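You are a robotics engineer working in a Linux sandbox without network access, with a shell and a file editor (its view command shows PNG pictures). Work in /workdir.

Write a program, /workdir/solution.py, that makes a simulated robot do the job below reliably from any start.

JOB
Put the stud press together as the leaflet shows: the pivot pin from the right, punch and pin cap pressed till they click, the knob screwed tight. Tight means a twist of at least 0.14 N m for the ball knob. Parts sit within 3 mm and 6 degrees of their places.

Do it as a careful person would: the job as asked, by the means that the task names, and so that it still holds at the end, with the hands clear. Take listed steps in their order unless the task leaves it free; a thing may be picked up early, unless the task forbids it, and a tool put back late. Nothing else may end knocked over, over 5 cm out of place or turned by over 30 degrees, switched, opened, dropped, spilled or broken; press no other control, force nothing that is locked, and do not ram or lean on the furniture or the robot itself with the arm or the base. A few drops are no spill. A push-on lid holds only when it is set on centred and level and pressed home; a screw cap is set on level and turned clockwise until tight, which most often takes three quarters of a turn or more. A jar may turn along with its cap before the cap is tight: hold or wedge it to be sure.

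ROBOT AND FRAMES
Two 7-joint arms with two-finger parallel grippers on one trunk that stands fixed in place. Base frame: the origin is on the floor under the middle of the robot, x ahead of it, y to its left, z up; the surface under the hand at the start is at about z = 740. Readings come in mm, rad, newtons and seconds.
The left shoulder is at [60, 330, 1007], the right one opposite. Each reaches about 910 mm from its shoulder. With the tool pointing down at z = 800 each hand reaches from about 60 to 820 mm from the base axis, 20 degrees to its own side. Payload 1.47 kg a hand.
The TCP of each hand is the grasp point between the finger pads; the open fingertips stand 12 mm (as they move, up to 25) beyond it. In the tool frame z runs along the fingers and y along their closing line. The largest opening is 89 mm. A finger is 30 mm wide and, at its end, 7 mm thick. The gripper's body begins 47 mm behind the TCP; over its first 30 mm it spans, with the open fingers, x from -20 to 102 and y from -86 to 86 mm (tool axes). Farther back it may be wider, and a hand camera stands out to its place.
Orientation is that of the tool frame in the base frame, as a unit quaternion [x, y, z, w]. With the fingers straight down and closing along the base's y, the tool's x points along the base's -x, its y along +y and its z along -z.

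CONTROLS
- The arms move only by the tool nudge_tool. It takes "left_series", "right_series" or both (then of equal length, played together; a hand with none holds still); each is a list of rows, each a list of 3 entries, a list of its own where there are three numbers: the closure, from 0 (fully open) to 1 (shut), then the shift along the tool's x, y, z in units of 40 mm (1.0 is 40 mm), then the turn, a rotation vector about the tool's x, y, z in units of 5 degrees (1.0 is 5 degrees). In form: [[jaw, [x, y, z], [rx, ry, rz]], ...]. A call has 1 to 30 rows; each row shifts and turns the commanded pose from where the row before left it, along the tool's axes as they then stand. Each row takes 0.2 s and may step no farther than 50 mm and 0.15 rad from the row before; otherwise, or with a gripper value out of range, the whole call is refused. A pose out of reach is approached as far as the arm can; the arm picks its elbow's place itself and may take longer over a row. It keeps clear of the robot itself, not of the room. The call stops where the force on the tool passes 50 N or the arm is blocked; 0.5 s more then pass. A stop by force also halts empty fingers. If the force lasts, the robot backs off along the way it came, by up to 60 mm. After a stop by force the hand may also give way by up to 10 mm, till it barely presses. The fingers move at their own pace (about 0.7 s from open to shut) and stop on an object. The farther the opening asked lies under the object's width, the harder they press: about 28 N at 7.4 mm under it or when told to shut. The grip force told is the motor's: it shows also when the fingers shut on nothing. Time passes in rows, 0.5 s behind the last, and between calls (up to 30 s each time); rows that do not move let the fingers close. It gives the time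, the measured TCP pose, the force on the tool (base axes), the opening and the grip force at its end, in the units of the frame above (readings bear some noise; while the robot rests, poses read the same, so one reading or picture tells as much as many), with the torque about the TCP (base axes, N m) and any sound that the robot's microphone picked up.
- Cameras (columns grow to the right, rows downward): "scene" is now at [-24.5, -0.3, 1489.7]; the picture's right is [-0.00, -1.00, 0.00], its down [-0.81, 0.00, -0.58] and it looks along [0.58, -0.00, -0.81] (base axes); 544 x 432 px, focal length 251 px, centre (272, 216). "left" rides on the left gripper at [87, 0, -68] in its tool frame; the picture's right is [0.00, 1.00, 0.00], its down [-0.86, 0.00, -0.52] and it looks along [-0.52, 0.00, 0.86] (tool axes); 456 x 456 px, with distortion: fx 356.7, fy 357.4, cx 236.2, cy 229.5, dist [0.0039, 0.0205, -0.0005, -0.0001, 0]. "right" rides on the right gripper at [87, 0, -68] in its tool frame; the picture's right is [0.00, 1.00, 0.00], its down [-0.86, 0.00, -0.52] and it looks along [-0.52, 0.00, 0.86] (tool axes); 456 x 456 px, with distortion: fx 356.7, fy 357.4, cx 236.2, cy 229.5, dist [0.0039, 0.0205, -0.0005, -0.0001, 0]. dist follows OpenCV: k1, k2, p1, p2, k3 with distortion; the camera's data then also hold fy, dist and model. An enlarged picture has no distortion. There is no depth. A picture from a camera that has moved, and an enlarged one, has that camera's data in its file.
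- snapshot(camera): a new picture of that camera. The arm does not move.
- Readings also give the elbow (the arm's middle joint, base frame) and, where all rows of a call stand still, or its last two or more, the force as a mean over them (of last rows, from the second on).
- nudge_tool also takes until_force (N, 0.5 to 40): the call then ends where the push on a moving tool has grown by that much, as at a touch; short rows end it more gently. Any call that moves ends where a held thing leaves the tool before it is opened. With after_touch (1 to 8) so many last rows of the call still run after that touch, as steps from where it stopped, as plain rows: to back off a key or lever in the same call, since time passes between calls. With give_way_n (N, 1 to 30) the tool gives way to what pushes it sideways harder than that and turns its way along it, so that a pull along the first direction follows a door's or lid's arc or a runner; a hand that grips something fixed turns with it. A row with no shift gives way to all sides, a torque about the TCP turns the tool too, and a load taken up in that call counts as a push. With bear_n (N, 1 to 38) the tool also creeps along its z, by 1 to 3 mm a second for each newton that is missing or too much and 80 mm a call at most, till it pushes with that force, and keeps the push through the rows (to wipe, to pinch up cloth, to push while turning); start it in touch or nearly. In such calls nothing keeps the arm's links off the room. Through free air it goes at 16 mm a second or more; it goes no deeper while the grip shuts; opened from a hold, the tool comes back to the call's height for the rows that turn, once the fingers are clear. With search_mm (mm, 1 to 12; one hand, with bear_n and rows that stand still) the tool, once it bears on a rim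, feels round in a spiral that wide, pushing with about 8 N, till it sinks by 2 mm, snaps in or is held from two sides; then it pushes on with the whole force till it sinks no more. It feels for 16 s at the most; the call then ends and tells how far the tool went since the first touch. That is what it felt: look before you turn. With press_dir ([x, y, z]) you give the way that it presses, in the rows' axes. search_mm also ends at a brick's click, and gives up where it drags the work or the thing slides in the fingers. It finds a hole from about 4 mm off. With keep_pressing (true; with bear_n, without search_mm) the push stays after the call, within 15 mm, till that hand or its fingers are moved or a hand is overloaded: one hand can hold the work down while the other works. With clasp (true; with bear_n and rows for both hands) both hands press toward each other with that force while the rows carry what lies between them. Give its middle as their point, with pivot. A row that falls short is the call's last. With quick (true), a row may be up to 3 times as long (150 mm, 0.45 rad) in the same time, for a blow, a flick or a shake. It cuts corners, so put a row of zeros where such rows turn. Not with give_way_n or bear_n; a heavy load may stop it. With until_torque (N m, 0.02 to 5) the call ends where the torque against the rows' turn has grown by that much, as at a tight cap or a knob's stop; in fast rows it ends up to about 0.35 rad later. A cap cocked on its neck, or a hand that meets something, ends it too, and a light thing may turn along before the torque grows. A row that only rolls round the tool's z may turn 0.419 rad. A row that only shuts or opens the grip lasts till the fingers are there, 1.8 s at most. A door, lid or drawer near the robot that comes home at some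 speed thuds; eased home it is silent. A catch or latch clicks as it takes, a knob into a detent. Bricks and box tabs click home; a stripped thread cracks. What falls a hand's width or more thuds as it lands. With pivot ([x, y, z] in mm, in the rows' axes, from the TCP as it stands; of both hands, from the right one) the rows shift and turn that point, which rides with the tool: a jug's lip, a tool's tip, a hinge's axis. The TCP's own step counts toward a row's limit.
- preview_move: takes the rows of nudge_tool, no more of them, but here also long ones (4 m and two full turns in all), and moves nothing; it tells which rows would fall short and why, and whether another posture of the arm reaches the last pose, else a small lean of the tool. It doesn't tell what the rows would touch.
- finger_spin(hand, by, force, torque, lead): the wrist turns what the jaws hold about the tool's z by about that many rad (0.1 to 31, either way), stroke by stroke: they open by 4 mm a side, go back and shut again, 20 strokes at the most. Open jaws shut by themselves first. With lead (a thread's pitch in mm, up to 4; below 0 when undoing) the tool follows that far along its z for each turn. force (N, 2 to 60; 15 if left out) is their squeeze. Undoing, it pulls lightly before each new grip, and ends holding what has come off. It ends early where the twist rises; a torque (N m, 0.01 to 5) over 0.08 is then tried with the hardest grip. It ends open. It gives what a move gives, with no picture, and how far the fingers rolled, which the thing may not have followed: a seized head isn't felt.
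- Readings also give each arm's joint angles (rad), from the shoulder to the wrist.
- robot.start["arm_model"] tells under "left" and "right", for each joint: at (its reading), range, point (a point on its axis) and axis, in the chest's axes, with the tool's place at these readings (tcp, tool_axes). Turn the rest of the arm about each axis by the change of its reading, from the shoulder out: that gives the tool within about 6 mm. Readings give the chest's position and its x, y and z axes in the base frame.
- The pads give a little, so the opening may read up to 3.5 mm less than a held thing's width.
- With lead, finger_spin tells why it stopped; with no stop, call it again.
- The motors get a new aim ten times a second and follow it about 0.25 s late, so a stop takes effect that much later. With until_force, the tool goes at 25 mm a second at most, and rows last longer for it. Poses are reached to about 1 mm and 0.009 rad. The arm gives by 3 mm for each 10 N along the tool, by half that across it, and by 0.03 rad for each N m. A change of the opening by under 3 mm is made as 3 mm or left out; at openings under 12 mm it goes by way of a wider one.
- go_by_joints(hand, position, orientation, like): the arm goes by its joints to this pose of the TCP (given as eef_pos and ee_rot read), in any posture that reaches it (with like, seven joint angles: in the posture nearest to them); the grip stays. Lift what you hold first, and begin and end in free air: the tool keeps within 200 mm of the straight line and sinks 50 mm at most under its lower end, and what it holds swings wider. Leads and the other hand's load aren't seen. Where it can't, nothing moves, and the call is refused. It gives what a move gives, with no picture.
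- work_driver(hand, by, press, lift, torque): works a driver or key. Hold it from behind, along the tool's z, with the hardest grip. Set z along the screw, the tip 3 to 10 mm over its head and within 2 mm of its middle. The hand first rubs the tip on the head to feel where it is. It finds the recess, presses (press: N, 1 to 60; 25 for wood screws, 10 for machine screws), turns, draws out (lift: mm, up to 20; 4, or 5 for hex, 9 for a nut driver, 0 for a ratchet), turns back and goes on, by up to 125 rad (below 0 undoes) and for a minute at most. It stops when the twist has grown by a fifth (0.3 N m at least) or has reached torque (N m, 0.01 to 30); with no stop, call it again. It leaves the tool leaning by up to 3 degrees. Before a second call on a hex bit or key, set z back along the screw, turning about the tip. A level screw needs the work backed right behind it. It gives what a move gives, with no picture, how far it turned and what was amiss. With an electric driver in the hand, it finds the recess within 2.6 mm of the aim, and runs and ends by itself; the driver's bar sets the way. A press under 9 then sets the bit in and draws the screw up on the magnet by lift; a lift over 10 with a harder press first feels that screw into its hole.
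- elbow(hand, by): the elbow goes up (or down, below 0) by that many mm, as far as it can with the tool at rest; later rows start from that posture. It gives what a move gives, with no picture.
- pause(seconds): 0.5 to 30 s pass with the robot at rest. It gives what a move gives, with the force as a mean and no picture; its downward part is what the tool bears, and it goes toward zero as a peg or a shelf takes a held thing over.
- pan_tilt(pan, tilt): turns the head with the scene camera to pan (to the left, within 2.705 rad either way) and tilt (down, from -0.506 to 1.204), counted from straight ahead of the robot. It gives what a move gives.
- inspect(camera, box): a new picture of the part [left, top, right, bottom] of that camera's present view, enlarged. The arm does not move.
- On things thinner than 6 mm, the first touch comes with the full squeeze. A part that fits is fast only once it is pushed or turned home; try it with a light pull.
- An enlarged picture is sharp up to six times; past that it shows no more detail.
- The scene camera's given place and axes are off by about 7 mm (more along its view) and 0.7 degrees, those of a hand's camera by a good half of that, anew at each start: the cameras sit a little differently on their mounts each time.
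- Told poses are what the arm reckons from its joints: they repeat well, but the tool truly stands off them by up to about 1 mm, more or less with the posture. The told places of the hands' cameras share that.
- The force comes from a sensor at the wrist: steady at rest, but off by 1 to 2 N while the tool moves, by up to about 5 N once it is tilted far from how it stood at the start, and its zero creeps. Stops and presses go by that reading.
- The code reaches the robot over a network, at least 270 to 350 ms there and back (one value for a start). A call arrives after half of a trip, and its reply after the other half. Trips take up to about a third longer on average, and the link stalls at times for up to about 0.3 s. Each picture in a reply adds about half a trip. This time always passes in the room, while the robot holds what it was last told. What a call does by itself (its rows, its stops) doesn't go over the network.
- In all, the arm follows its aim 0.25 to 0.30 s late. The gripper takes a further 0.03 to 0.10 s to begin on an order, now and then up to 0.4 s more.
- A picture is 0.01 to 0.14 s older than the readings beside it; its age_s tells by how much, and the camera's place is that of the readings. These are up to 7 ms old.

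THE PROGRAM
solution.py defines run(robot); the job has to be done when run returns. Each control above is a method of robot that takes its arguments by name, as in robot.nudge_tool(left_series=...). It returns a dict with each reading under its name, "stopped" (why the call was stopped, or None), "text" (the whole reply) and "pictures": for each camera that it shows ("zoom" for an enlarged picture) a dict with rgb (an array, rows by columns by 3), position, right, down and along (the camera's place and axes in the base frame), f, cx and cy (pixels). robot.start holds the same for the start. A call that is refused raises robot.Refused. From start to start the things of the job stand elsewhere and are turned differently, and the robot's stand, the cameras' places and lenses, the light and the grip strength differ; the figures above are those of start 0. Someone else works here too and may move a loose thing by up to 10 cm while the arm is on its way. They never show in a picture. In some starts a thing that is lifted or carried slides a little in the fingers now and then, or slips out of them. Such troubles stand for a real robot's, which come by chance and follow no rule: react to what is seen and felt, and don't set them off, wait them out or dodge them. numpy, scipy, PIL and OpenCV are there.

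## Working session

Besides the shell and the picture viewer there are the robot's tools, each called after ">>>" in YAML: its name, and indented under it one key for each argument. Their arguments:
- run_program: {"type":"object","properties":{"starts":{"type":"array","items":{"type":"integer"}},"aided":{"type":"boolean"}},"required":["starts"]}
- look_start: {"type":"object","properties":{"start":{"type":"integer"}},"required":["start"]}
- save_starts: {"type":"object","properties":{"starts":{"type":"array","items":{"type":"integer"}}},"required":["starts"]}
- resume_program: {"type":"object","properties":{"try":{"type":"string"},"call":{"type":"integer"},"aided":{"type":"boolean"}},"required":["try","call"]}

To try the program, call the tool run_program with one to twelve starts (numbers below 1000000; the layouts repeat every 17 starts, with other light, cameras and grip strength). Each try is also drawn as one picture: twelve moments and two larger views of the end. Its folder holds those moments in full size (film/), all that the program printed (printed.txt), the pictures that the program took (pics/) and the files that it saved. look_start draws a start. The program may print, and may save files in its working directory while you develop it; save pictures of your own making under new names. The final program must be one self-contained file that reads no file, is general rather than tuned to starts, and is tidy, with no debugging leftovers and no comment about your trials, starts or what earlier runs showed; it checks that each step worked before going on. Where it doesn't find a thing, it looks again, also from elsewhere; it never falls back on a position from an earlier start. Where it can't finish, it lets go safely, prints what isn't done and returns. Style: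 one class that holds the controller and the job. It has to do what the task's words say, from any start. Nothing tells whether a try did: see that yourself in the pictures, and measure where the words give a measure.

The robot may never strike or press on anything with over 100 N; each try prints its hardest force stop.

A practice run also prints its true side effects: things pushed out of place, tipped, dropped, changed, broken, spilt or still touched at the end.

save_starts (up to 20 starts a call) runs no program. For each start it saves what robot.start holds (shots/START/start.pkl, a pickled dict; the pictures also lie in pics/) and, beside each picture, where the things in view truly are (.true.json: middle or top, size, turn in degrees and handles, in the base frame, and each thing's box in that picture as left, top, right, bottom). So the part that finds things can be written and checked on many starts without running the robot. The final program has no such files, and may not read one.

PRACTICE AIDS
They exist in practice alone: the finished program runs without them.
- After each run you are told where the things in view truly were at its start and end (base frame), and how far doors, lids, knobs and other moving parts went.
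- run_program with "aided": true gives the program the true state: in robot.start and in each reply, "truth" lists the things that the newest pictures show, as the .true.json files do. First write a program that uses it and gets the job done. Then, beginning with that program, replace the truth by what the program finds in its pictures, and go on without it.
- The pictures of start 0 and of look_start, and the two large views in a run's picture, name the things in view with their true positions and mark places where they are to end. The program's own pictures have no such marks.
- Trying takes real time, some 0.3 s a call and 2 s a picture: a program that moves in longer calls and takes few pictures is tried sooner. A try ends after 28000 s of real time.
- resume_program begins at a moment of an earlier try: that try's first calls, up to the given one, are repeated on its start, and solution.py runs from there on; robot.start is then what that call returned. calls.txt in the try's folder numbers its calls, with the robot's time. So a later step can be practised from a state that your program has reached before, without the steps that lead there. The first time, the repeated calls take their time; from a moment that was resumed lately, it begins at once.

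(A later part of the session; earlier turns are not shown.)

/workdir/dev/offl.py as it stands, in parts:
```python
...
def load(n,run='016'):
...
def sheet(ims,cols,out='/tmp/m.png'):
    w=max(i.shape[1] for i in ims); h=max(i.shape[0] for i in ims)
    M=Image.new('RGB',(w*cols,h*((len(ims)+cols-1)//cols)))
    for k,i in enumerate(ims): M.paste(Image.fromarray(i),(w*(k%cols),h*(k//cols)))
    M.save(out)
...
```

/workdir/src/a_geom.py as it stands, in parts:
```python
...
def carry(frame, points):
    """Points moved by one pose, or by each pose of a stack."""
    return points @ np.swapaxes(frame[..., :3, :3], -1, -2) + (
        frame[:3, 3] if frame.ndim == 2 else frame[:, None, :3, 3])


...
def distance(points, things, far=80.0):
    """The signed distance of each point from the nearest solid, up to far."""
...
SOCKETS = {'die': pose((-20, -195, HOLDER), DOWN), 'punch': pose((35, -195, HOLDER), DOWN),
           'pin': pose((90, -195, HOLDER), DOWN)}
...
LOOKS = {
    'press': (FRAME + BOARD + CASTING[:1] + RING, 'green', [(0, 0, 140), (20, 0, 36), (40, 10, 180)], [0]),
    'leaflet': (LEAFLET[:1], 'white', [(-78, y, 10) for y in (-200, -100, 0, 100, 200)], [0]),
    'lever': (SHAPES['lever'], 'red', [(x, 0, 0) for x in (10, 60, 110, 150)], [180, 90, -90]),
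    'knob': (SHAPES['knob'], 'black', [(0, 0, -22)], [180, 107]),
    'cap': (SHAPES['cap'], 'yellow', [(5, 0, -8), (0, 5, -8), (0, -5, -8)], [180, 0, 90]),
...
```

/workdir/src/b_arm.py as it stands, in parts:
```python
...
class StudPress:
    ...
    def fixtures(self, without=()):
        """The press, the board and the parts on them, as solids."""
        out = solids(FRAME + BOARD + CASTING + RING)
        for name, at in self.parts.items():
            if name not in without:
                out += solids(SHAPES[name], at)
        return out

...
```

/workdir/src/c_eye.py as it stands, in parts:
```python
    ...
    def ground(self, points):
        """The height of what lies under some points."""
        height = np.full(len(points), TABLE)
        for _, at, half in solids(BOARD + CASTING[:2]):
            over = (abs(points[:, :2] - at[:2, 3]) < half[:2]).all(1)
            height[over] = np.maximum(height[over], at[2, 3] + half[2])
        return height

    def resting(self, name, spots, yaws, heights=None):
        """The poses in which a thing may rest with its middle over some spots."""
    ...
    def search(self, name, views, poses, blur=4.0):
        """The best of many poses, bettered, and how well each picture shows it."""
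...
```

```bash
cd /workdir && cat src/c_eye.py src/d_job.py
```

```text
    # ------------------------------------------------------------ seeing

    def eye(self, view):
        """The pose of the camera that took a picture."""
        return inv(self.station[view.camera]) @ view.told @ self.mount[view.camera]

    def look(self, camera, point=None, radius=None):
        """A picture without distortion, enlarged round a point if one is given."""
        plain = Picture(camera, self.robot.start['pictures'][camera], [])
        middle = half = plain.size / 2
        if point is not None:
            eye = self.eye(plain) if camera == 'scene' else self.tool(camera) @ CAMERA @ self.mount[camera]
            ahead = carry(inv(eye), np.array(point, float))
            half = np.clip(plain.f * radius / max(ahead[2], 1) * half / half.min(), half / 6, half)
            middle = np.clip(plain.project(ahead), half, plain.size - half)
        corners = np.round([middle - half, middle + half]).astype(int).ravel().tolist()
        data = self.call('inspect', camera=camera, box=corners)['pictures']['zoom']
        return Picture(camera, data, sum((moved(self.body(hand), self.station[hand]) for hand in self.hands), []))

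    def screens(self, view, without=()):
        """All that may hide something in a picture."""
        arms = [thing for thing in view.arms if distance(view.told[None, :3, 3], [thing])[0] > 12]
        return moved(arms, inv(self.station[view.camera])) + self.fixtures(without)

    def template(self, name, direction, count):
        """About count points, with tangents, of a thing's outline as seen from a direction."""
        key = name, *direction, count
        if key not in self.templates:
            shapes, _, marks, _ = LOOKS[name]
            points, tangents = outline(shapes, np.mean(marks, 0) + unit(direction) * 700, 1.5)
            chosen = np.linspace(0, len(points) - 1, count).astype(int)
            self.templates[key] = points[chosen].astype(np.float32), tangents[chosen].astype(np.float32)
        return self.templates[key]

    def match(self, name, poses, view, blur, count=60):
        """How well a picture shows a thing at each pose: 1 where all of its edges and its colour are there."""
        _, colour, marks, _ = LOOKS[name]
        score, poses = np.zeros(len(poses)), (inv(self.eye(view)) @ poses).astype(np.float32)
        middles = carry(poses, np.mean(marks, 0)[None])[:, 0]
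        shown = np.flatnonzero(view.inside(view.project(middles), -60) & (middles[:, 2] > 30))
        poses, middles = poses[shown], middles[shown]
        toward = -unit(np.einsum('nij,ni->nj', poses[:, :3, :3], middles))
        if name in ROUND:
            poses = poses @ pose(turn=np.degrees(np.arctan2(toward[:, 1:2], toward[:, :1])) * UP).astype(np.float32)
            toward = np.c_[norm(toward[:, :2], axis=1), 0 * shown, toward[:, 2]]
        hue = view.sample(view.tint(colour), view.project(carry(poses, np.array(marks, np.float32)))).mean(1)
        groups = np.round(toward * 6).astype(int)
        codes = np.where(hue > 0.1, (groups + 6) @ [1, 13, 169], -1)
        for code in np.unique(codes[codes >= 0]):
            chosen = np.flatnonzero(codes == code)
            points, tangents = self.template(name, groups[chosen[0]], count)
            points, tangents = carry(poses[chosen], points), tangents @ poses[chosen, :3, :3].transpose(0, 2, 1)
            x, y = (tangents[..., i] * points[..., 2] - points[..., i] * tangents[..., 2] for i in (0, 1))
            edges = view.sample(view.edges(blur * view.f / np.median(middles[chosen, 2])), view.project(points))
            agreed = (edges[..., 0] * (x * x - y * y) + edges[..., 1] * 2 * x * y) / (x * x + y * y + 1e-3)
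            score[shown[chosen]] = agreed.mean(1) * np.minimum(0.2 + hue[chosen] * 1.3, 1)
        return score

    def narrow(self, name, poses, views, stages):
        """Jitters and selects poses in stages of (blur, kept, shift, turn); the best one and its scores."""
        middle = np.mean(LOOKS[name][2], 0)
        for blur, kept, shift, turn in stages:
            poses = np.repeat(poses, max(1, 4000 // len(poses)), axis=0)
            jitter = self.rng.normal(size=(2, len(poses), 3)) * self.rng.uniform(0, 1.3, (len(poses), 1))
            middles = carry(poses, middle[None])[:, 0]
            poses = pose(middles + jitter[0] * shift, jitter[1] * turn) @ pose(-middles) @ poses
            scores = np.array([self.match(name, poses, view, blur) for view in views]).T
            best = np.argsort(-(np.maximum(scores - 0.1, 0) ** 2).sum(1))[:kept]
            poses, scores = poses[best], scores[best]
        return poses[0], scores[0]

    def fit(self, views, shapes, model, leeway, without=(), start=0.0, reaches=(5, 3, 2, 2)):
        """Parameters, expected within leeway of 0, that lay the shapes' edges on those of the pictures.

        model(parameters, k) is the shapes' pose in the frame of camera k.  Also tells the share of
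        the visible edges that was found in each picture.
        """
        leeway = np.array(leeway, float)
        found = 0 * leeway + start
        screens = [moved(self.screens(view, without), inv(self.eye(view))) for view in views]
        for reach in reaches:
            slopes, offsets, weights, owners = [], [], [], []
            for k, view in enumerate(views):
                at = model(found, k)
                step = 5 * norm(carry(at, shapes[0][1][:3, 3])) / view.f
                points, tangents = outline(shapes, inv(at)[:3, 3], step)
                ahead = carry(at, points)
                seen = view.inside(view.project(ahead), 4) & (ahead[:, 2] > 30) & ~hidden(ahead, np.zeros(3), screens[k], 1.5)
                if not seen.any():
                    continue
                points, pixels = points[seen], view.project(ahead[seen])
                normals = unit(view.project(carry(at, points + 0.1 * tangents[seen])) - pixels)[:, ::-1] * [1, -1]
                offset, clear = view.nearest_edges(pixels, normals, reach)
                slope = np.array([((view.project(carry(model(found + 0.01 * nudge, k), points)) - pixels)
                                   * normals).sum(1) / 0.01 for nudge in np.eye(len(found))]).T
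                for values, new in zip((slopes, offsets, weights, owners),
                                       (slope, offset + slope @ found, clear, np.full(len(clear), k))):
                    values.append(new)
            if not slopes:
                return found, np.zeros(len(views))
            slopes, offsets, weights, owners = map(np.concatenate, (slopes, offsets, weights, owners))
            for scale in (reach / 2, reach / 3, reach / 3):
                weighted = slopes.T * weights / (1 + ((offsets - slopes @ found) / scale) ** 2) * 0.3
                found = np.linalg.solve(weighted @ slopes + np.diag(leeway ** -2), weighted @ offsets)
        good = (abs(offsets - slopes @ found) < 1.2) & (weights > 0.15)
        return found, np.bincount(owners, good, len(views)) / np.maximum(np.bincount(owners, None, len(views)), 20)

    def ground(self, points):
        """The height of what lies under some points."""
        height = np.full(len(points), TABLE)
        for _, at, half in solids(BOARD + CASTING[:2]):
            over = (abs(points[:, :2] - at[:2, 3]) < half[:2]).all(1)
            height[over] = np.maximum(height[over], at[2, 3] + half[2])
        return height

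    def resting(self, name, spots, yaws, heights=None):
        """The poses in which a thing may rest with its middle over some spots."""
        shapes, _, marks, tilts = LOOKS[name]
        out = []
        for tilt in tilts:
            for yaw in yaws[:1] if name in ROUND and tilt % 180 == 0 else yaws:
                at = pose(turn=(0, 0, yaw)) @ pose(turn=(tilt, 0, 0)) @ pose(-np.mean(marks, 0))
                points = skin(solids(shapes, at), 6)
                foot = points[points[:, 2] < points[:, 2].min() + 1].mean(0)
                floor = self.ground(spots + foot[:2]) - points[:, 2].min() if heights is None else heights
                out.append(pose(np.c_[spots, floor + 0 * spots[:, 0]]) @ at)
        return np.concatenate(out)

    def search(self, name, views, poses, blur=4.0):
        """The best of many poses, bettered, and how well each picture shows it."""
        scores = sum(np.maximum(self.match(name, poses, view, blur, 36) - 0.1, 0) ** 2 for view in views)
        poses = poses[np.argsort(-scores)[:400]]
        spin = 200 / np.ptp(skin(solids(LOOKS[name][0]), 30), axis=0).max() * blur / 4
        return self.narrow(name, poses, views, [
            (blur * size, kept, np.array([1, 1, 0.4]) * blur * size, np.array([1.2, 1.2, 2]) * spin * size)
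            for size, kept in ((0.75, 200), (0.5, 60), (0.35, 20), (0.25, 1))])

    def refine(self, shapes, at, views, shift, turn, middle=(0, 0, 0), without=()):
        """A pose bettered by the pictures' edges, within so many mm and degrees along the station's axes."""
        eyes, middle = [inv(self.eye(view)) for view in views], carry(at, np.array(middle, float))

        def changed(by):
            return pose(middle + by[:3], by[3:]) @ pose(-middle) @ at

        found, shares = self.fit(views, shapes, lambda by, k: eyes[k] @ changed(by), np.r_[shift, turn], without)
        return changed(found), shares

    def calibrate(self, view, doubt):
        """Measures the press in one more picture and adjusts that camera's mount and station to all of them."""
        camera, shapes = view.camera, LOOKS['press'][0]
        at, _ = self.narrow('press', np.eye(4)[None], [view], [
            (doubt * size, kept, doubt * size, doubt * size / 8) for size, kept in ((1, 60), (0.5, 20), (0.25, 5), (0.1, 1))])
        before = self.station[camera]
        self.station[camera] = before @ at
        at, shares = self.refine(shapes, np.eye(4), [view], [5] * 3, [2] * 3, (0, 0, 100))
        ahead, self.station[camera] = inv(self.eye(view)) @ at, before
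        if shares[0] < 0.5:
            return False
        self.sightings[camera].append((view, ahead))
        views, aheads = zip(*self.sightings[camera])
        level = pose(before[:3, 3], UP * np.degrees(np.arctan2(before[1, 0], before[0, 0])))
        leeway = np.array([100] * 3 + [0.1, 0.1, 10] + [4, 4, 6] + [0.5] * 3 + [0.3] * 3 * len(views))
        corners = np.array([[0, -60, 30], [0, 60, 30], [-40, 0, 180], [80, 0, 200], [60, 0, 0]], float)

        def model(by, k):
            return (inv(pose(by[12:].reshape(-1, 3)[k]) @ views[k].told @ pose(by[6:9], by[9:12]))
                    @ level @ pose(by[:3], by[3:6]))

        def misfit(by):
            return np.concatenate([by / leeway] + [(carry(model(by, k), corners) - carry(seen, corners)).ravel() / 2
                                                   for k, seen in enumerate(aheads)])

        by = least_squares(misfit, 0 * leeway).x
        for _ in range(2):
            self.station[camera], self.mount[camera] = level @ pose(by[:3], by[3:6]), pose(by[6:9], by[9:12])
            by, shares = self.fit(views, shapes, model, leeway, start=by, reaches=(4, 2))
        self.station[camera], self.mount[camera] = level @ pose(by[:3], by[3:6]), pose(by[6:9], by[9:12])
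        self.resid = by[12:], shares
        return True

    # ------------------------------------------------------------ taking parts

    def best(self, hand, paths, things, widths, tries=24):
        """Of some paths the one with the most room and the best posture, as a plan."""
        paths = np.array(paths)
        gaps = np.min([self.hand_gap(paths.reshape(-1, 4, 4), width, things) for width in widths], axis=0)
        gaps = gaps.reshape(len(paths), -1)
        costs = np.maximum(10 - gaps, 0).mean(1) * 0.25 + np.where(gaps.min(1) > 0.4, 0, np.inf)
        order = [i for i in np.argsort(costs)[:tries] if np.isfinite(costs[i])]
        plans = [Plan(costs[i] + cost, paths[i], posture)
                 for i, (cost, posture) in zip(order, self.postures(hand, paths[order], things) if order else [])]
        return min([Plan(np.inf, None, None)] + plans, key=lambda plan: plan.cost)

    def spins(self, name):
        return [pose(turn=(0, 0, turn)) for turn in range(0, 360, 360 if name == 'lever' else 15)]

    def plan_pick(self, hand, name, grip, width, at=None, things=None):
        at = self.place(name) if at is None else at
        paths = [[at @ spin @ inv(grip) @ pose((0, 0, -back)) for back in (55, 25, 0)] for spin in self.spins(name)]
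        return self.best(hand, paths, things or self.room(hand, [name]), (width + SPARE, width))

    def plan_fit(self, hand, name, grip, width, alone=False):
        paths = []
        for spin in self.spins(name):
            hover, home = (GOALS[name] @ pose((0, 0, -back)) @ spin @ inv(grip) for back in (HOVER[name], 0))
            paths.append([hover @ pose((0, 0, -45)), hover, home])
        return self.best(hand, paths, self.room(hand, [name], alone), (width + 8, width))

    def close(self, hand, width):
        """Shuts the fingers and tells whether they hold something this wide."""
        self.open_to(hand, 0)
        return -4 < self.width(hand) - width < 2

    def pick(self, hand, name, grip, width):
        plan = self.plan_pick(hand, name, grip, width)
        if plan.path is None:
            raise Setback(f'the {hand} hand finds no room at the {name}')
        self.open_to(hand, width + SPARE)
        self.travel(hand, plan.path[0], plan.posture)
        self.slide(hand, plan.path[-1] @ pose((0, 0, -10)))
        self.slide(hand, plan.path[-1], 5)
        if not self.close(hand, width):
            raise Setback(f'missed the {name}')
        if self.held.get(self.other(hand), [None])[0] == name:
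            self.let_go(self.other(hand))
        self.held[hand] = name, grip
        self.parts.pop(name)

    def let_go(self, hand, back=50):
        name, grip = self.held.pop(hand)
        self.parts[name] = self.tool(hand) @ grip
        self.open_to(hand, self.width(hand) + 12)
        self.slide(hand, self.tool(hand) @ pose((0, 0, -back)), 12)

    def pass_over(self, giver, grips):
        """Holds a part out so that the other hand can take it with one of these grips."""
        taker, (name, grip) = self.other(giver), self.held[giver]
        side = 1 if giver == 'left' else -1
        offers = [[pose((x, 0, 290), (-side * pitch, 0, 0)) @ pose(turn=(0, 180, 0)) @ pose(turn=(0, 0, roll))]
                  for x in (-30,) for pitch in (90, 50, 10) for roll in range(0, 360, 45)]
        around = self.room(giver, alone=True)
        found = self.postures(giver, offers, around)
        choices = []
        for i in np.argsort([cost for cost, _ in found]):
            cost, posture = found[i]
            if np.isfinite(cost) and sum(np.isfinite(choice[0]) for choice in choices) < 6:
                things = around + self.body(giver, posture)
                choices += [(cost + 0.3 * k + self.plan_pick(taker, name, *new, offers[i][0] @ grip, things).cost, i, k)
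                            for k, new in enumerate(grips)]
        cost, i, k = min(choices + [(np.inf, 0, 0)])
        if not np.isfinite(cost):
            raise Setback(f"the {name} can't be passed on")
        self.park(taker)
        self.travel(giver, offers[i][0], found[i][1])
        self.pick(taker, name, *grips[k])

    def fetch(self, name, hands):
        """Gets a part into one of these hands so that it can be fitted; tells the hand."""
        fits = {(hand, k): self.plan_fit(hand, name, *grip, True).cost + 0.3 * k
                for hand in hands for k, grip in enumerate(HEAD_GRIPS[name])}
        fitter = min(fits, key=fits.get)[0]
        finals = [grip for k, grip in enumerate(HEAD_GRIPS[name]) if np.isfinite(fits[fitter, k])]
        stems = STEM_GRIPS.get(name, [])
        ways = [(cost, hand, HEAD_GRIPS[name][k], []) for (hand, k), cost in fits.items() if np.isfinite(cost)]
        ways += [(10, self.other(fitter), grip, [finals]) for grip in stems]
        ways += [(20, fitter, grip, [stems, finals]) for grip in HEAD_GRIPS[name] if stems]
        costs = [cost + self.plan_pick(hand, name, *grip, things=self.room(hand, [name], True)).cost
                 for cost, hand, grip, _ in ways]
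        if not np.isfinite(min(costs + [np.inf])):
            raise Setback(f'no hand can take the {name}')
        _, hand, grip, passes = ways[np.argmin(costs)]
        if self.other(hand) not in self.held:
            self.park(self.other(hand))
        self.pick(hand, name, *grip)
        self.slide(hand, pose(UP * 45) @ self.tool(hand))
        for grips in passes:
            self.pass_over(hand, grips)
            hand = self.other(hand)
        return hand
```

```bash
cd /workdir && for f in dev/devbase.py dev/build.sh dev/e2.py dev/e3.py dev/last.sh dev/fake.py dev/offl.py dev/mont.py; do echo "### $f"; cat $f; done; nproc; free -g
```

```text
### dev/devbase.py


import time as _time, pickle as _pickle
from PIL import Image as _Image
NAMES={'cup die':'die','return spring':'spring','press ram':'ram','stud punch':'punch','press lever':'lever','pivot pin':'pin','pin cap':'cap','ball knob':'knob'}
_log=open('log.txt','a')
def log(*a):
    print(*[np.round(x,2).tolist() if isinstance(x,(np.ndarray,float,np.floating)) else x for x in a],file=_log,flush=True)
class Dev(StudPress):
    def call(self,control,**k):
        self.n=getattr(self,'n',0)+1
        try: r=super().call(control,**k)
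        except self.robot.Refused as e:
            log(f'#{self.n}',control,'REFUSED',e); raise
        h=k.get('hand') or ('left' if 'left_series' in k else 'right' if 'right_series' in k else None)
        if h and h in self.station:
            known=('time','left_','right_','chest','head pan','left joints','right joints')
            extra=[l for l in r['text'].split('\n') if not l.startswith(known)]
            log(f'#{self.n} t{r["time"]:.0f}',control[:5],h[0],self.tool(h)[:3,3].round(1),'w',self.width(h),'F',self.force(h).round(1),{a:np.round(b,2).tolist() for a,b in k.items() if a not in('hand','position','orientation','like','left_series','right_series')} or '',
                ('dq',round(float(abs(self.joints(h)-k['like']).max()),2),self.joints(h).round(1).tolist()) if 'like' in k else '',' | '.join(extra))
        else: log(f'#{self.n}',control,k.get('camera',''))
        for t in r.get('truth',[]):
            self.truth=getattr(self,'truth',{}); self.truth[t['name']]=t
        return r
    def true_station(self):
        self.truth={t['name']:t for t in self.robot.start['truth']}
        c=self.truth['press frame']['centre']; return pose((c[0]-10,c[1],749))
    def true_pos(self,name):
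        t=[t for n,t in self.truth.items() if NAMES.get(n)==name][0]
        return np.array(t['centre'])-self.S0[:3,3],t['yaw'],t['tilt']
    def see(self,name=None,box=None):
        if box is None:
            r=self.call('snapshot',camera='scene')
        else: r=self.call('inspect',camera='scene',box=box)
        if name: log('  TRUE',name,*self.true_pos(name))
    def zoom(self,cam,point,radius):
        if cam=='scene':
            p=self.robot.start['pictures']['scene']; C=np.eye(4); C[:3,:3]=np.c_[p['right'],p['down'],p['along']]; C[:3,3]=p['position']; C=inv(self.S0)@C; W,H=544,432
        else: p=self.robot.start['pictures'][cam]; C=self.tool(cam)@CAMERA; W=H=456
        x,y,z=carry(inv(C),np.array([point],float))[0]; u,v,r=p['cx']+p['f']*x/z,p['cy']+p['f']*y/z,p['f']*radius/z
        b=[int(np.clip(a,0,m)) for a,m in zip((u-r,v-r,u+r,v+r),(W,H,W,H))]
        return self.call('inspect',camera=cam,box=b)
    def true_parts(self):
        self.parts=dict(SOCKETS)
        for n,(h,turn) in {'ram':(10,(0,0,0)),'spring':(0,DOWN),'cap':(0,DOWN),'knob':(0,DOWN)}.items():
            self.parts[n]=pose(self.true_pos(n)[0]*[1,1,0]+[0,0,h],turn)
        c,yaw,_=self.true_pos('lever')
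        self.parts['lever']=pose((c[0],c[1],10),(0,0,yaw+90))@pose((83.5,0,0),(0,180,0))
### dev/build.sh
#!/bin/bash
# dev build: sources + dev helpers + given experiment
cd /workdir; cat src/[a-y]_*.py dev/devbase.py "$@" > solution.py; python3 -m py_compile solution.py
### dev/e2.py
def look(s,h,name,r=40):
    p=s.place(name)[:3,3]; s.zoom(h,p,r); s.see(name); log('  BELIEF',(s.place(name))[:3,3])
def left(s,h,name):
    return (inv(GOALS[name])@s.place(name))[:3,3]*-1
def seat(s,h,name,home,force=10):
    ax=GOALS[name][:3,2]
    s.slide(h,pose(ax*3)@home,3,until_force=6); log('left',left(s,h,name))
    if left(s,h,name)[2]>1.2:
        s.stay(h,2,bear_n=force,search_mm=3,press_dir=(ax@s.tool(h)[:3,:3]).tolist()); log('left',left(s,h,name))
        s.stay(h,3,give_way_n=1); log('left',left(s,h,name))
def fetch(s,name,hands=None):
    at=s.parts[name]
    for i in range(3):
        try: return s.fetch(name,hands or s.hands)
        except Setback as e:
            log('SETBACK',e); s.park('left'); s.park('right'); s.see(name)
            s.parts[name]=at
            if name not in SOCKETS: at[:2,3]=s.true_pos(name)[0][:2]
def run(robot):
    s=Dev(robot); S=s.S0=s.true_station()
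    s.station={'left':S,'right':S@pose((1.2,1.3,-1.3))}
    s.true_parts(); s.leaflet=[box((190,480),(60,520),(-9,260))]
    s.park('left'); s.park('right')
    for name in ('die','spring','ram'):
        log('=====',name)
        h=fetch(s,name)
        s.park(s.other(h))
        plan=s.plan_fit(h,name,s.held[h][1],s.width(h))
        s.travel(h,plan.path[0],plan.posture); s.slide(h,plan.path[1],10)
        look(s,h,name)
        seat(s,h,name,plan.path[2])
        look(s,h,name)
        if name=='ram':
            s.stay(h,8,bear_n=20); log('left',left(s,h,name)); look(s,h,name); s.see('spring')
            s.stay(h,3,give_way_n=1); log('left',left(s,h,name))
        s.let_go(h); look(s,h,name)
    log('===== punch')
    h=fetch(s,'punch'); look(s,h,'punch')
    s.see('ram')
    _pickle.dump({k:v for k,v in s.__dict__.items() if k not in('robot','read')}|{'read':{k:v for k,v in s.read.items() if k!='pictures'}},open('state.pkl','wb'))
### dev/e3.py
def outlooks(side):
    return [pointing((-30,side*150,340),(-0.25,0,-1),(-1,0,0)),
            pointing((10,side*150,340),(0.25,0,-1),(1,0,0)),
            pointing((-10,side*70,290),(0,-side*0.2,-1),(0,side,0)),
            pointing((0,side*150,225),(0.1,-side,-0.15),UP)]
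def run(robot):
    s=Dev(robot); S=s.S0=s.true_station()
    s.station={'left':S,'right':S,'scene':S}
    s.parts=dict(SOCKETS); s.leaflet=[box((170,480),(60,520),(-9,270)),box((-250,250),(-300,300),(-9,100))]
    s.park('left'); s.park('right')
    V=[s.look('scene'),s.look('scene',(0,0,0),330)]+[s.look('scene',(x,y,0),170) for x in(-100,120) for y in (-140,160)]
    for h,side in (('right',-1),('left',1)):
        for k,T in enumerate(outlooks(side)):
            s.travel(h,T); V.append(s.look(h) if k<2 else s.look(h,(10,0,130),130))
        s.park(h)
    st={k:v for k,v in robot.start.items()}
    _pickle.dump((st,[tuple(v._replace(read={k:x for k,x in v.read.items() if k not in('pictures','truth','arm_model')})) for v in V],s.truth),open('views.pkl','wb'))
### dev/last.sh
#!/bin/bash
# usage: last.sh [run-dir-prefix] ; env A=1 shows all moves, W width, F=from pattern
d=$(ls -d /workdir/runs/${1}* | tail -1); echo $d
python3 - "$d" <<'PY'
import sys,re,os
d=sys.argv[1]; A=os.environ.get('A'); W=int(os.environ.get('W',250)); F=os.environ.get('F'); N=int(os.environ.get('N',400))
on=not F; n=0
for l in open(d+'/log.txt'):
    l=l.rstrip()
    if F and re.search(F,l): on=True
    if not on or re.match(r'#\d+ (inspect|snapshot)',l): continue
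    m=re.search(r"\('dq', ([\d.]+), \[.*\]\)",l)
    l=re.sub(r"\('dq', ([\d.]+), \[.*\]\)",r'dq\1',l)
    if not A and (re.search(r'dq0\.[01]\d*$',l) or re.search(r'nudge .*F \[[^\]]*\]$',l)): continue
    l=re.sub(r'; the commanded pose now lies.*','',l).replace('the force on the tool changed by as much as was asked','force').replace(' (left hand)','').replace(' (right hand)','')
    print(re.sub(r'  +',' ',l.replace(', ',' '))[:W]); n+=1
    if n>=N: break
PY
tail -3 $d/printed.txt
### dev/fake.py
import pickle, json, sys, glob, os
import numpy as np
src=''.join(open(f).read() for f in sorted(glob.glob('/workdir/src/[a-y]_*.py')))
exec(compile(src,'src','exec'))
class Fake:
    class Refused(Exception): pass
    def __init__(s,n):
        s.start=pickle.load(open(f'/workdir/shots/{n}/start.pkl','rb'))
def truth(n):
    out={}
    for f in glob.glob(f'/workdir/shots/{n}/pics/*.true.json'):
        d=json.load(open(f))
        for t in (d if isinstance(d,list) else d.get('things',d.get('truth'))): out[t['name']]=t
    return out
def make(n):
    s=StudPress(Fake(n)); t=truth(n); c=t['press frame']['centre']; S=pose((c[0]-10,c[1],749))
    s.station={'left':S,'right':S,'scene':S}; s.parts=dict(SOCKETS); s.S0=S; s.T=t
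    return s
### dev/offl.py
exec(open('/workdir/dev/fake.py').read())
import time
from PIL import Image
np.set_printoptions(precision=2,suppress=True,linewidth=170)
NAMES={'cup die':'die','return spring':'spring','press ram':'ram','stud punch':'punch','press lever':'lever','pivot pin':'pin','pin cap':'cap','ball knob':'knob','stud press leaflet':'leaflet','press frame':'press'}
def load(n,run='016'):
    st,V,T=pickle.load(open(f'/workdir/runs/{run}_start{n}/views.pkl','rb'))
    r=Fake(0); r.start=st; s=StudPress(r); T={NAMES[k]:v for k,v in T.items() if k in NAMES}
    c=T['press']['centre']; S=s.S0=pose((c[0]-10,c[1],749)); s.T=T
    s.station={k:S for k in ('left','right','scene')}; P=[]
    for cam,told,f,c,rgb,read,_ in V:
        s.read=read
        P.append(Picture(cam,dict(position=told[:3,3],right=told[:3,0],down=told[:3,1],along=told[:3,2],f=f,cx=c[0]+.5,cy=c[1]+.5,rgb=rgb),sum((moved(s.body(h),S) for h in s.hands),[])))
        P[-1].raw=rgb; P[-1].tool={h:S@s.tool(h) for h in s.hands}
    return s,P
def draw(s,view,items,crop=None,scale=2,without=()):
    im=cv2.resize(np.ascontiguousarray(getattr(view,'raw',view.rgb.astype(np.uint8))),None,fx=scale,fy=scale,interpolation=cv2.INTER_CUBIC)
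    E=s.eye(view)
    for shapes,at in items:
        p,_=outline(shapes,(inv(at)@E)[:3,3],2.0); p=carry(at,p); p=p[~hidden(p,E[:3,3],s.screens(view,without))]
        for u in (view.project(carry(inv(E),p))+.5)*scale-.5:
            if 0<=u[0]<im.shape[1]-1 and 0<=u[1]<im.shape[0]-1: im[int(u[1]+.5),int(u[0]+.5)]=(255,0,255)
    if crop is not None:
        u=(view.project(carry(inv(E),np.array(crop[0],float)))*scale).astype(int); r=crop[1]
        im=np.array(Image.fromarray(im).crop((u[0]-r,u[1]-r,u[0]+r,u[1]+r)))
    return im
def sheet(ims,cols,out='/tmp/m.png'):
    w=max(i.shape[1] for i in ims); h=max(i.shape[0] for i in ims)
    M=Image.new('RGB',(w*cols,h*((len(ims)+cols-1)//cols)))
    for k,i in enumerate(ims): M.paste(Image.fromarray(i),(w*(k%cols),h*(k//cols)))
    M.save(out)
def calib(s,P,show=False):
    s.station={k:pose((0,0,749)) for k in s.station}; s.parts=dict(SOCKETS)
    spots=np.mgrid[250:800:12,-400:400:12].reshape(2,-1).T
    at,sc=s.search('press',P[:1],s.resting('press',spots,np.arange(-24,25,4),heights=119),10)
    s.station['scene']=s.station['scene']@at
    ok=[s.calibrate(P[1],5)]; sh=[s.resid[1][0]]
    for h,i in (('right',6),('left',10)):
        s.station[h]=s.station['scene']
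        for k in range(4):
            ok.append(s.calibrate(P[i+k],(12,6,4,3)[k])); sh.append(s.resid[1][0])
        if show:
            D=inv(s.S0)@s.station[h]; M=s.mount[h]
            print('  ',h,D[:3,3],Rotation.from_matrix(D[:3,:3]).as_rotvec(degrees=True),'mount',M[:3,3],Rotation.from_matrix(M[:3,:3]).as_rotvec(degrees=True),'res',s.resid[0].reshape(-1,3).round(1).tolist(),s.resid[1])
    if not all(ok): print('CALIB FAIL',ok)
### dev/mont.py
import sys,glob
from PIL import Image, ImageDraw
def mont(fs,out,cols=3,scale=1.0):
    ims=[Image.open(f).convert('RGB') for f in fs]
    ims=[m.resize((int(m.width*scale),int(m.height*scale))) for m in ims]
    w=max(m.width for m in ims);h=max(m.height for m in ims)
    rows=(len(ims)+cols-1)//cols
    W=Image.new('RGB',(w*cols,h*rows))
    for i,m in enumerate(ims):
        ImageDraw.Draw(m).text((3,3),fs[i].split('/')[-1][:-4],fill=(255,255,0))
        W.paste(m,((i%cols)*w,(i//cols)*h))
    W.save(out)
if __name__=='__main__':
    mont(sys.argv[4:],sys.argv[1],int(sys.argv[2]),float(sys.argv[3]))
2
               total        used        free      shared  buff/cache   available
Mem:               3           0           3           0           0           3
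Swap:              0           0           0
```

View /workdir/start0/pics/000_scene.png

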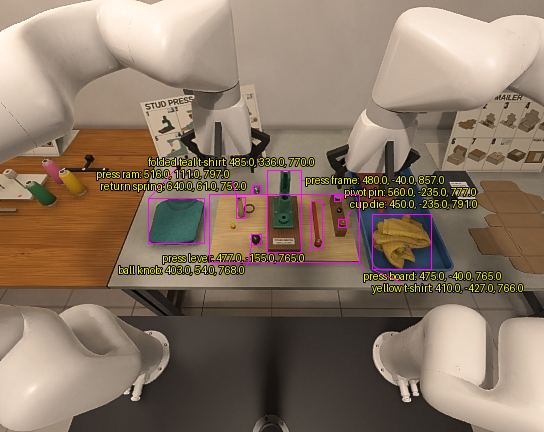

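```bash
cd /workdir && cat > /tmp/t1.py <<'EOF'
exec(open('/workdir/dev/offl.py').read())
for n in (17,20,25,26,28,31):
    s,P=load(n); s.station,s.mount=pickle.load(open(f'/tmp/cal{n}.pkl','rb')); s.parts=dict(SOCKETS)
    print('start',n)
    V=[P[i] for i in (1,2,3,4,5,6,7,10,11)]
    spots=np.mgrid[-250:330:5,-300:330:5].reshape(2,-1).T
    for name in ('lever','knob','cap','ram','spring'):
        t=time.time()
        sp=spots[distance(np.c_[spots,s.ground(spots)+12],s.fixtures())>5]
        poses=s.resting(name,sp,np.arange(0,360,15))
        at,sc=s.search(name,V,poses)
        s.parts[name]=at
        mid=carry(at,np.mean(LOOKS[name][2],0))
        tr=s.T.get(name)
        print('  ',name,len(poses),mid,'ax',at[:3,2],'true',tr and (np.array(tr['centre'])-s.S0[:3,3],tr['tilt']),sc,round(time.time()-t,1))
EOF
ls /tmp/cal*; python3 /tmp/t1.py
```

```text
/tmp/cal17.pkl
/tmp/cal20.pkl
/tmp/cal25.pkl
/tmp/cal26.pkl
/tmp/cal28.pkl
/tmp/cal31.pkl
start 17
   lever 985320 [   7.57 -115.03    9.64] ax [-0.  0. -1.] true (array([   7., -115.,   16.]), 0) [0.55 0.63 0.   0.55 0.   0.55 0.52 0.43 0.06] 8.2
   knob 337200 [-66.64  93.55  21.92] ax [-0.12  0.16 -0.98] true (array([-67.,  94.,  19.]), 0) [0.32 0.   0.   0.   0.18 0.17 0.56 0.41 0.57] 2.3
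   cap 349492 [ -5.24 177.03   8.27] ax [ 0.04  0.01 -1.  ] true (array([ -7., 177.,   7.]), 0) [0.58 0.   0.59 0.   0.66 0.   0.   0.69 0.5 ] 2.2
   ram 992784 [ 45.28 150.57  48.51] ax [-0. -0.  1.] true (array([ 46., 151.,  48.]), 0) [0.45 0.   0.37 0.   0.52 0.   0.   0.4  0.44] 16.3
   spring 334275 [-20.66  22.81  50.24] ax [ 0.04 -1.   -0.06] true (array([170., 101.,   3.]), 90) [ 0.34  0.44  0.43  0.4   0.39 -0.02  0.    0.15  0.  ] 5.6
start 20
   lever 985320 [ -45.2  -147.64    9.44] ax [ 0.   -0.02 -1.  ] true (array([ -45., -147.,   16.]), 0) [0.5  0.55 0.   0.41 0.   0.58 0.31 0.01 0.  ] 7.7
   knob 337775 [13.51 95.24 17.85] ax [ 0.78 -0.14 -0.61] true (array([13., 96., 19.]), 0) [0.49 0.   0.34 0.   0.45 0.17 0.01 0.   0.31] 2.3
   cap 349596 [-38.58 150.09   8.49] ax [ 0.01  0.02 -1.  ] true (array([-40., 150.,   7.]), 0) [0.54 0.   0.7  0.   0.67 0.   0.08 0.74 0.63] 2.1
   ram 993302 [51.91 26.27 80.44] ax [-0.7   0.    0.72] true (array([203., 236.,   3.]), 93) [ 0.31  0.44  0.06  0.4   0.41 -0.02 -0.01  0.07  0.02] 15.9
   spring 334900 [-122.92  139.61   13.78] ax [ 0.01 -0.05 -1.  ] true (array([-123.,  141.,   13.]), 0) [0.25 0.   0.41 0.   0.   0.   0.24 0.45 0.4 ] 5.5
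start 25
   lever 985320 [ -59.15 -136.81   14.19] ax [-0.16 -0.99 -0.03] true (array([ -75., -130.,   16.]), 0) [0.34 0.43 0.   0.25 0.   0.37 0.34 0.   0.01] 7.8
   knob 336450 [-106.84  147.41   20.68] ax [-0.06 -0.04 -1.  ] true (array([-107.,  148.,   19.]), 0) [0.41 0.   0.31 0.   0.   0.   0.15 0.57 0.63] 2.2
   cap 348556 [ 15.92 235.58   8.09] ax [-0.02 -0.05 -1.  ] true (array([ 14., 236.,   7.]), 0) [0.57 0.   0.62 0.   0.69 0.   0.   0.67 0.54] 2.3
   ram 990712 [-26.44  -3.77  48.03] ax [-0.   -1.   -0.08] true (array([-187.,   50.,    2.]), 93) [ 0.37  0.43  0.43  0.39  0.37  0.07  0.    0.03 -0.02] 15.5
   spring 333625 [ 12.64 -22.7   48.99] ax [ 0.06  1.   -0.07] true (array([114., 102.,  13.]), 0) [ 0.35  0.37  0.37  0.38  0.36  0.07  0.07  0.02 -0.03] 5.1
start 26
   lever 985320 [   7.25 -114.76    9.93] ax [-0.01 -0.02 -1.  ] true (array([   7., -115.,   16.]), 0) [0.58 0.62 0.   0.67 0.   0.57 0.56 0.44 0.03] 7.0
   knob 337200 [-123.23   97.35   21.27] ax [ 0.06  0.19 -0.98] true (array([-124.,   99.,   19.]), 0) [0.39 0.   0.46 0.   0.   0.04 0.34 0.51 0.3 ] 2.0
   cap 349648 [-45.26 158.17   8.96] ax [ 0.01  0.04 -1.  ] true (array([-47., 158.,   7.]), 0) [0.51 0.   0.59 0.   0.67 0.   0.   0.72 0.51] 1.9
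   ram 993302 [-81.9  -14.94  34.26] ax [ 0.02  1.   -0.04] true (array([192., 140.,  33.]), 48) [ 0.52  0.59  0.29  0.55  0.17 -0.09  0.02 -0.12  0.02] 14.3
   spring 332675 [-10.31  48.77  32.87] ax [0.02 1.   0.05] true (array([-111.,  185.,   13.]), 0) [ 0.31  0.33  0.41  0.4   0.36 -0.   -0.06  0.07  0.04] 4.5
start 28
   lever 985320 [   7.1  -115.11   10.11] ax [-0.01 -0.01 -1.  ] true (array([   6., -115.,   16.]), 0) [0.52 0.61 0.   0.57 0.   0.61 0.42 0.4  0.04] 6.8
   knob 337200 [-128.41  153.97   20.38] ax [-0.1   0.06 -0.99] true (array([-128.,  154.,   19.]), 0) [0.35 0.   0.3  0.   0.   0.   0.18 0.66 0.56] 1.9
   cap 349700 [-20.21 236.76   8.2 ] ax [ 0.07  0.02 -1.  ] true (array([-22., 237.,   7.]), 0) [0.57 0.   0.74 0.   0.71 0.   0.   0.69 0.61] 2.1
   ram 993672 [36.86 26.44 69.55] ax [-0.91  0.01  0.42] true (array([205.,  73.,   3.]), 93) [ 0.36  0.38  0.34  0.39  0.38 -0.06 -0.03  0.01 -0.02] 15.2
   spring 334950 [-73.81 146.52  14.11] ax [-0.   -0.01 -1.  ] true (array([-74., 147.,  13.]), 0) [0.39 0.   0.46 0.   0.29 0.   0.07 0.4  0.28] 4.7
start 31
   lever 985320 [   7.34 -114.75   10.88] ax [-0.   -0.01 -1.  ] true (array([   7., -115.,   16.]), 0) [0.51 0.62 0.   0.61 0.   0.57 0.43 0.28 0.01] 6.9
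   knob 337200 [-60.28 131.14  20.1 ] ax [ 0.01  0.02 -1.  ] true (array([-61., 132.,  19.]), 0) [0.45 0.   0.52 0.   0.47 0.   0.18 0.45 0.45] 2.0
   cap 349440 [-166.75  166.99   -1.76] ax [0.04 0.08 1.  ] true (array([-168.,  167.,   -2.]), 180) [0.6  0.   0.71 0.   0.   0.   0.13 0.38 0.26] 1.9
   ram 992636 [-81.93 -12.81  30.98] ax [ 0.04  1.   -0.06] true (array([160., -10.,  39.]), 0) [ 0.47  0.49  0.47  0.36  0.29 -0.01  0.04 -0.08 -0.04] 14.3
   spring 332450 [12.17 94.74 12.47] ax [-0.01  0.02 -1.  ] true (array([12., 95., 13.]), 0) [ 0.36  0.    0.4   0.    0.46  0.31 -0.01  0.22  0.37] 4.5
```

```bash
cd /workdir && cat > /tmp/t2.py <<'EOF'
exec(open('/workdir/dev/offl.py').read())
ims=[]
for n in (17,20,25,26,28,31):
    s,P=load(n)
    print(P[1].raw.shape,P[4].raw.shape,P[10].raw.shape)
    ims.append(np.array(Image.fromarray(P[1].raw).resize((640,508))))
sheet(ims,3)
EOF
python3 /tmp/t2.py
```

```text
(432, 544, 3) (432, 544, 3) (456, 456, 3)
(432, 544, 3) (432, 544, 3) (456, 456, 3)
(432, 544, 3) (432, 544, 3) (456, 456, 3)
(432, 544, 3) (432, 544, 3) (456, 456, 3)
(432, 544, 3) (432, 544, 3) (456, 456, 3)
(432, 544, 3) (432, 544, 3) (456, 456, 3)
```

View /tmp/m.png

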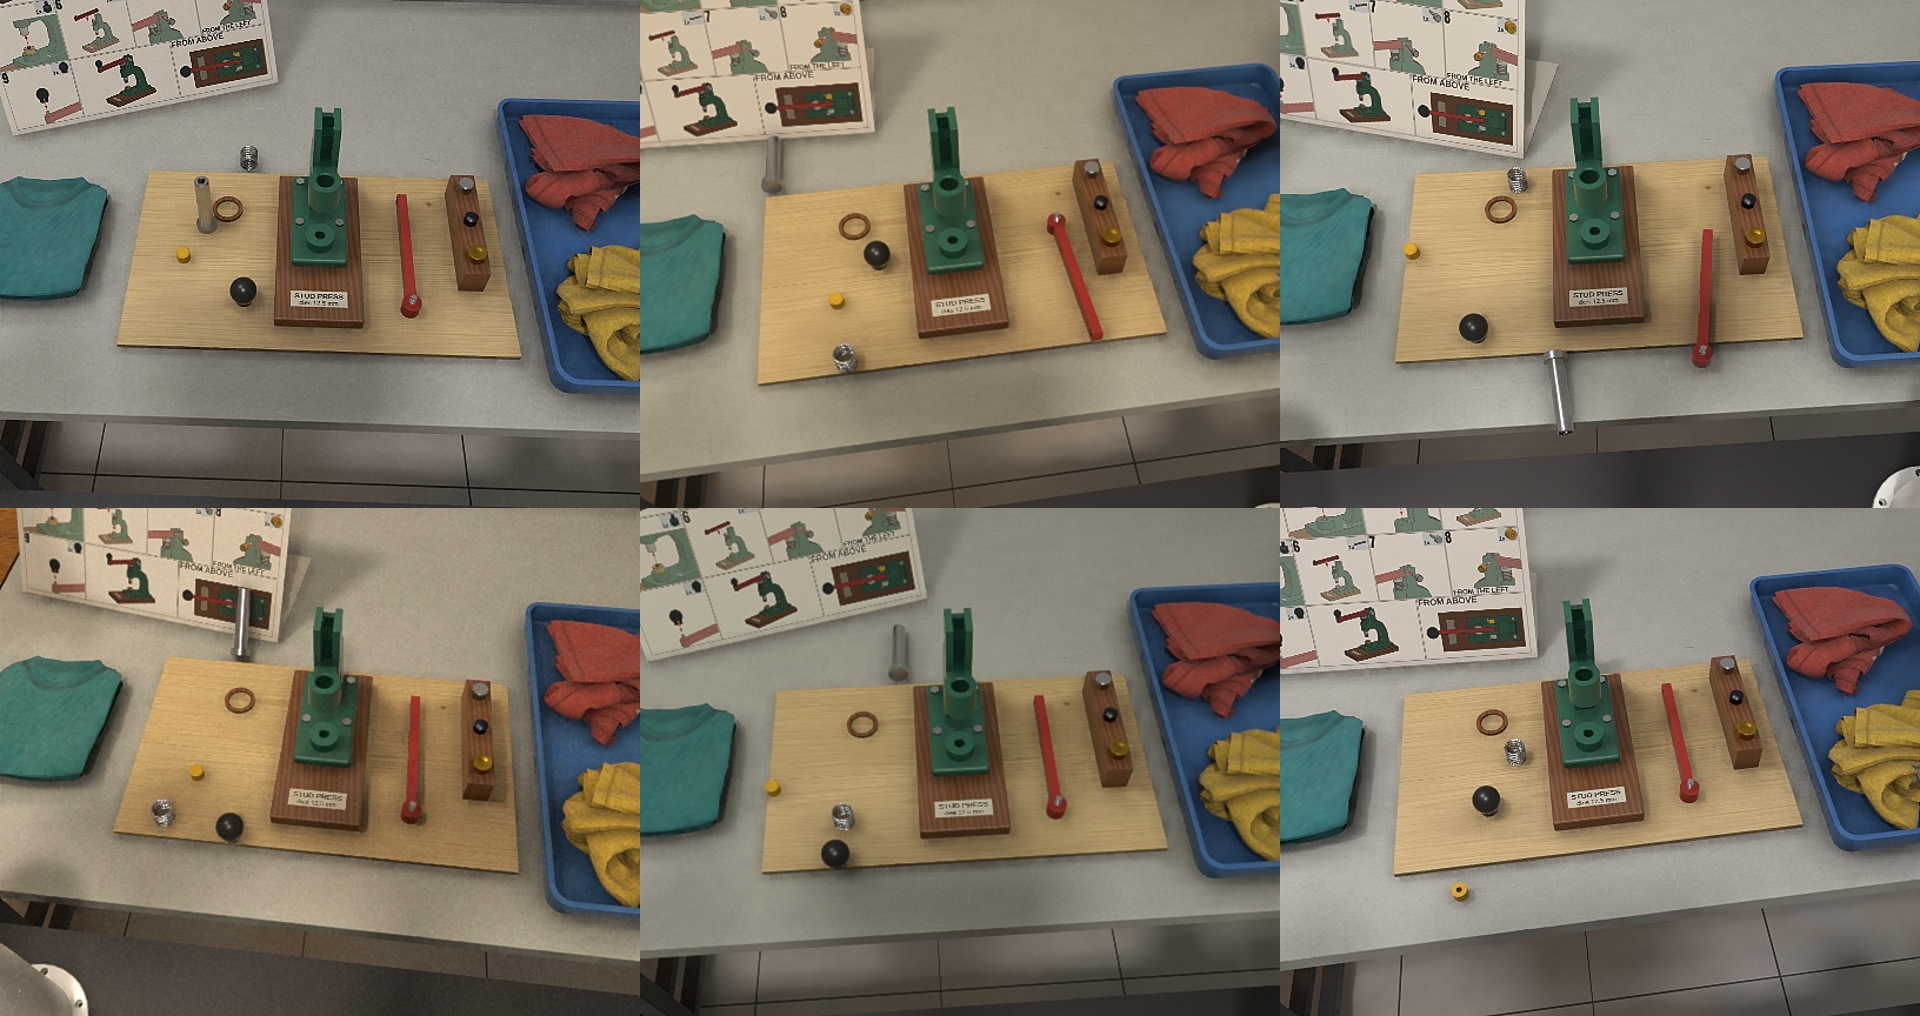

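```bash
cd /workdir && cat > /tmp/t2.py <<'EOF'
exec(open('/workdir/dev/offl.py').read())
ims=[]
for n in (20,25,31):
    s,P=load(n)
    ims+=[P[i].raw for i in (10,11,6,7)]
sheet(ims,4)
EOF
python3 /tmp/t2.py
```

```text
(no output)
```

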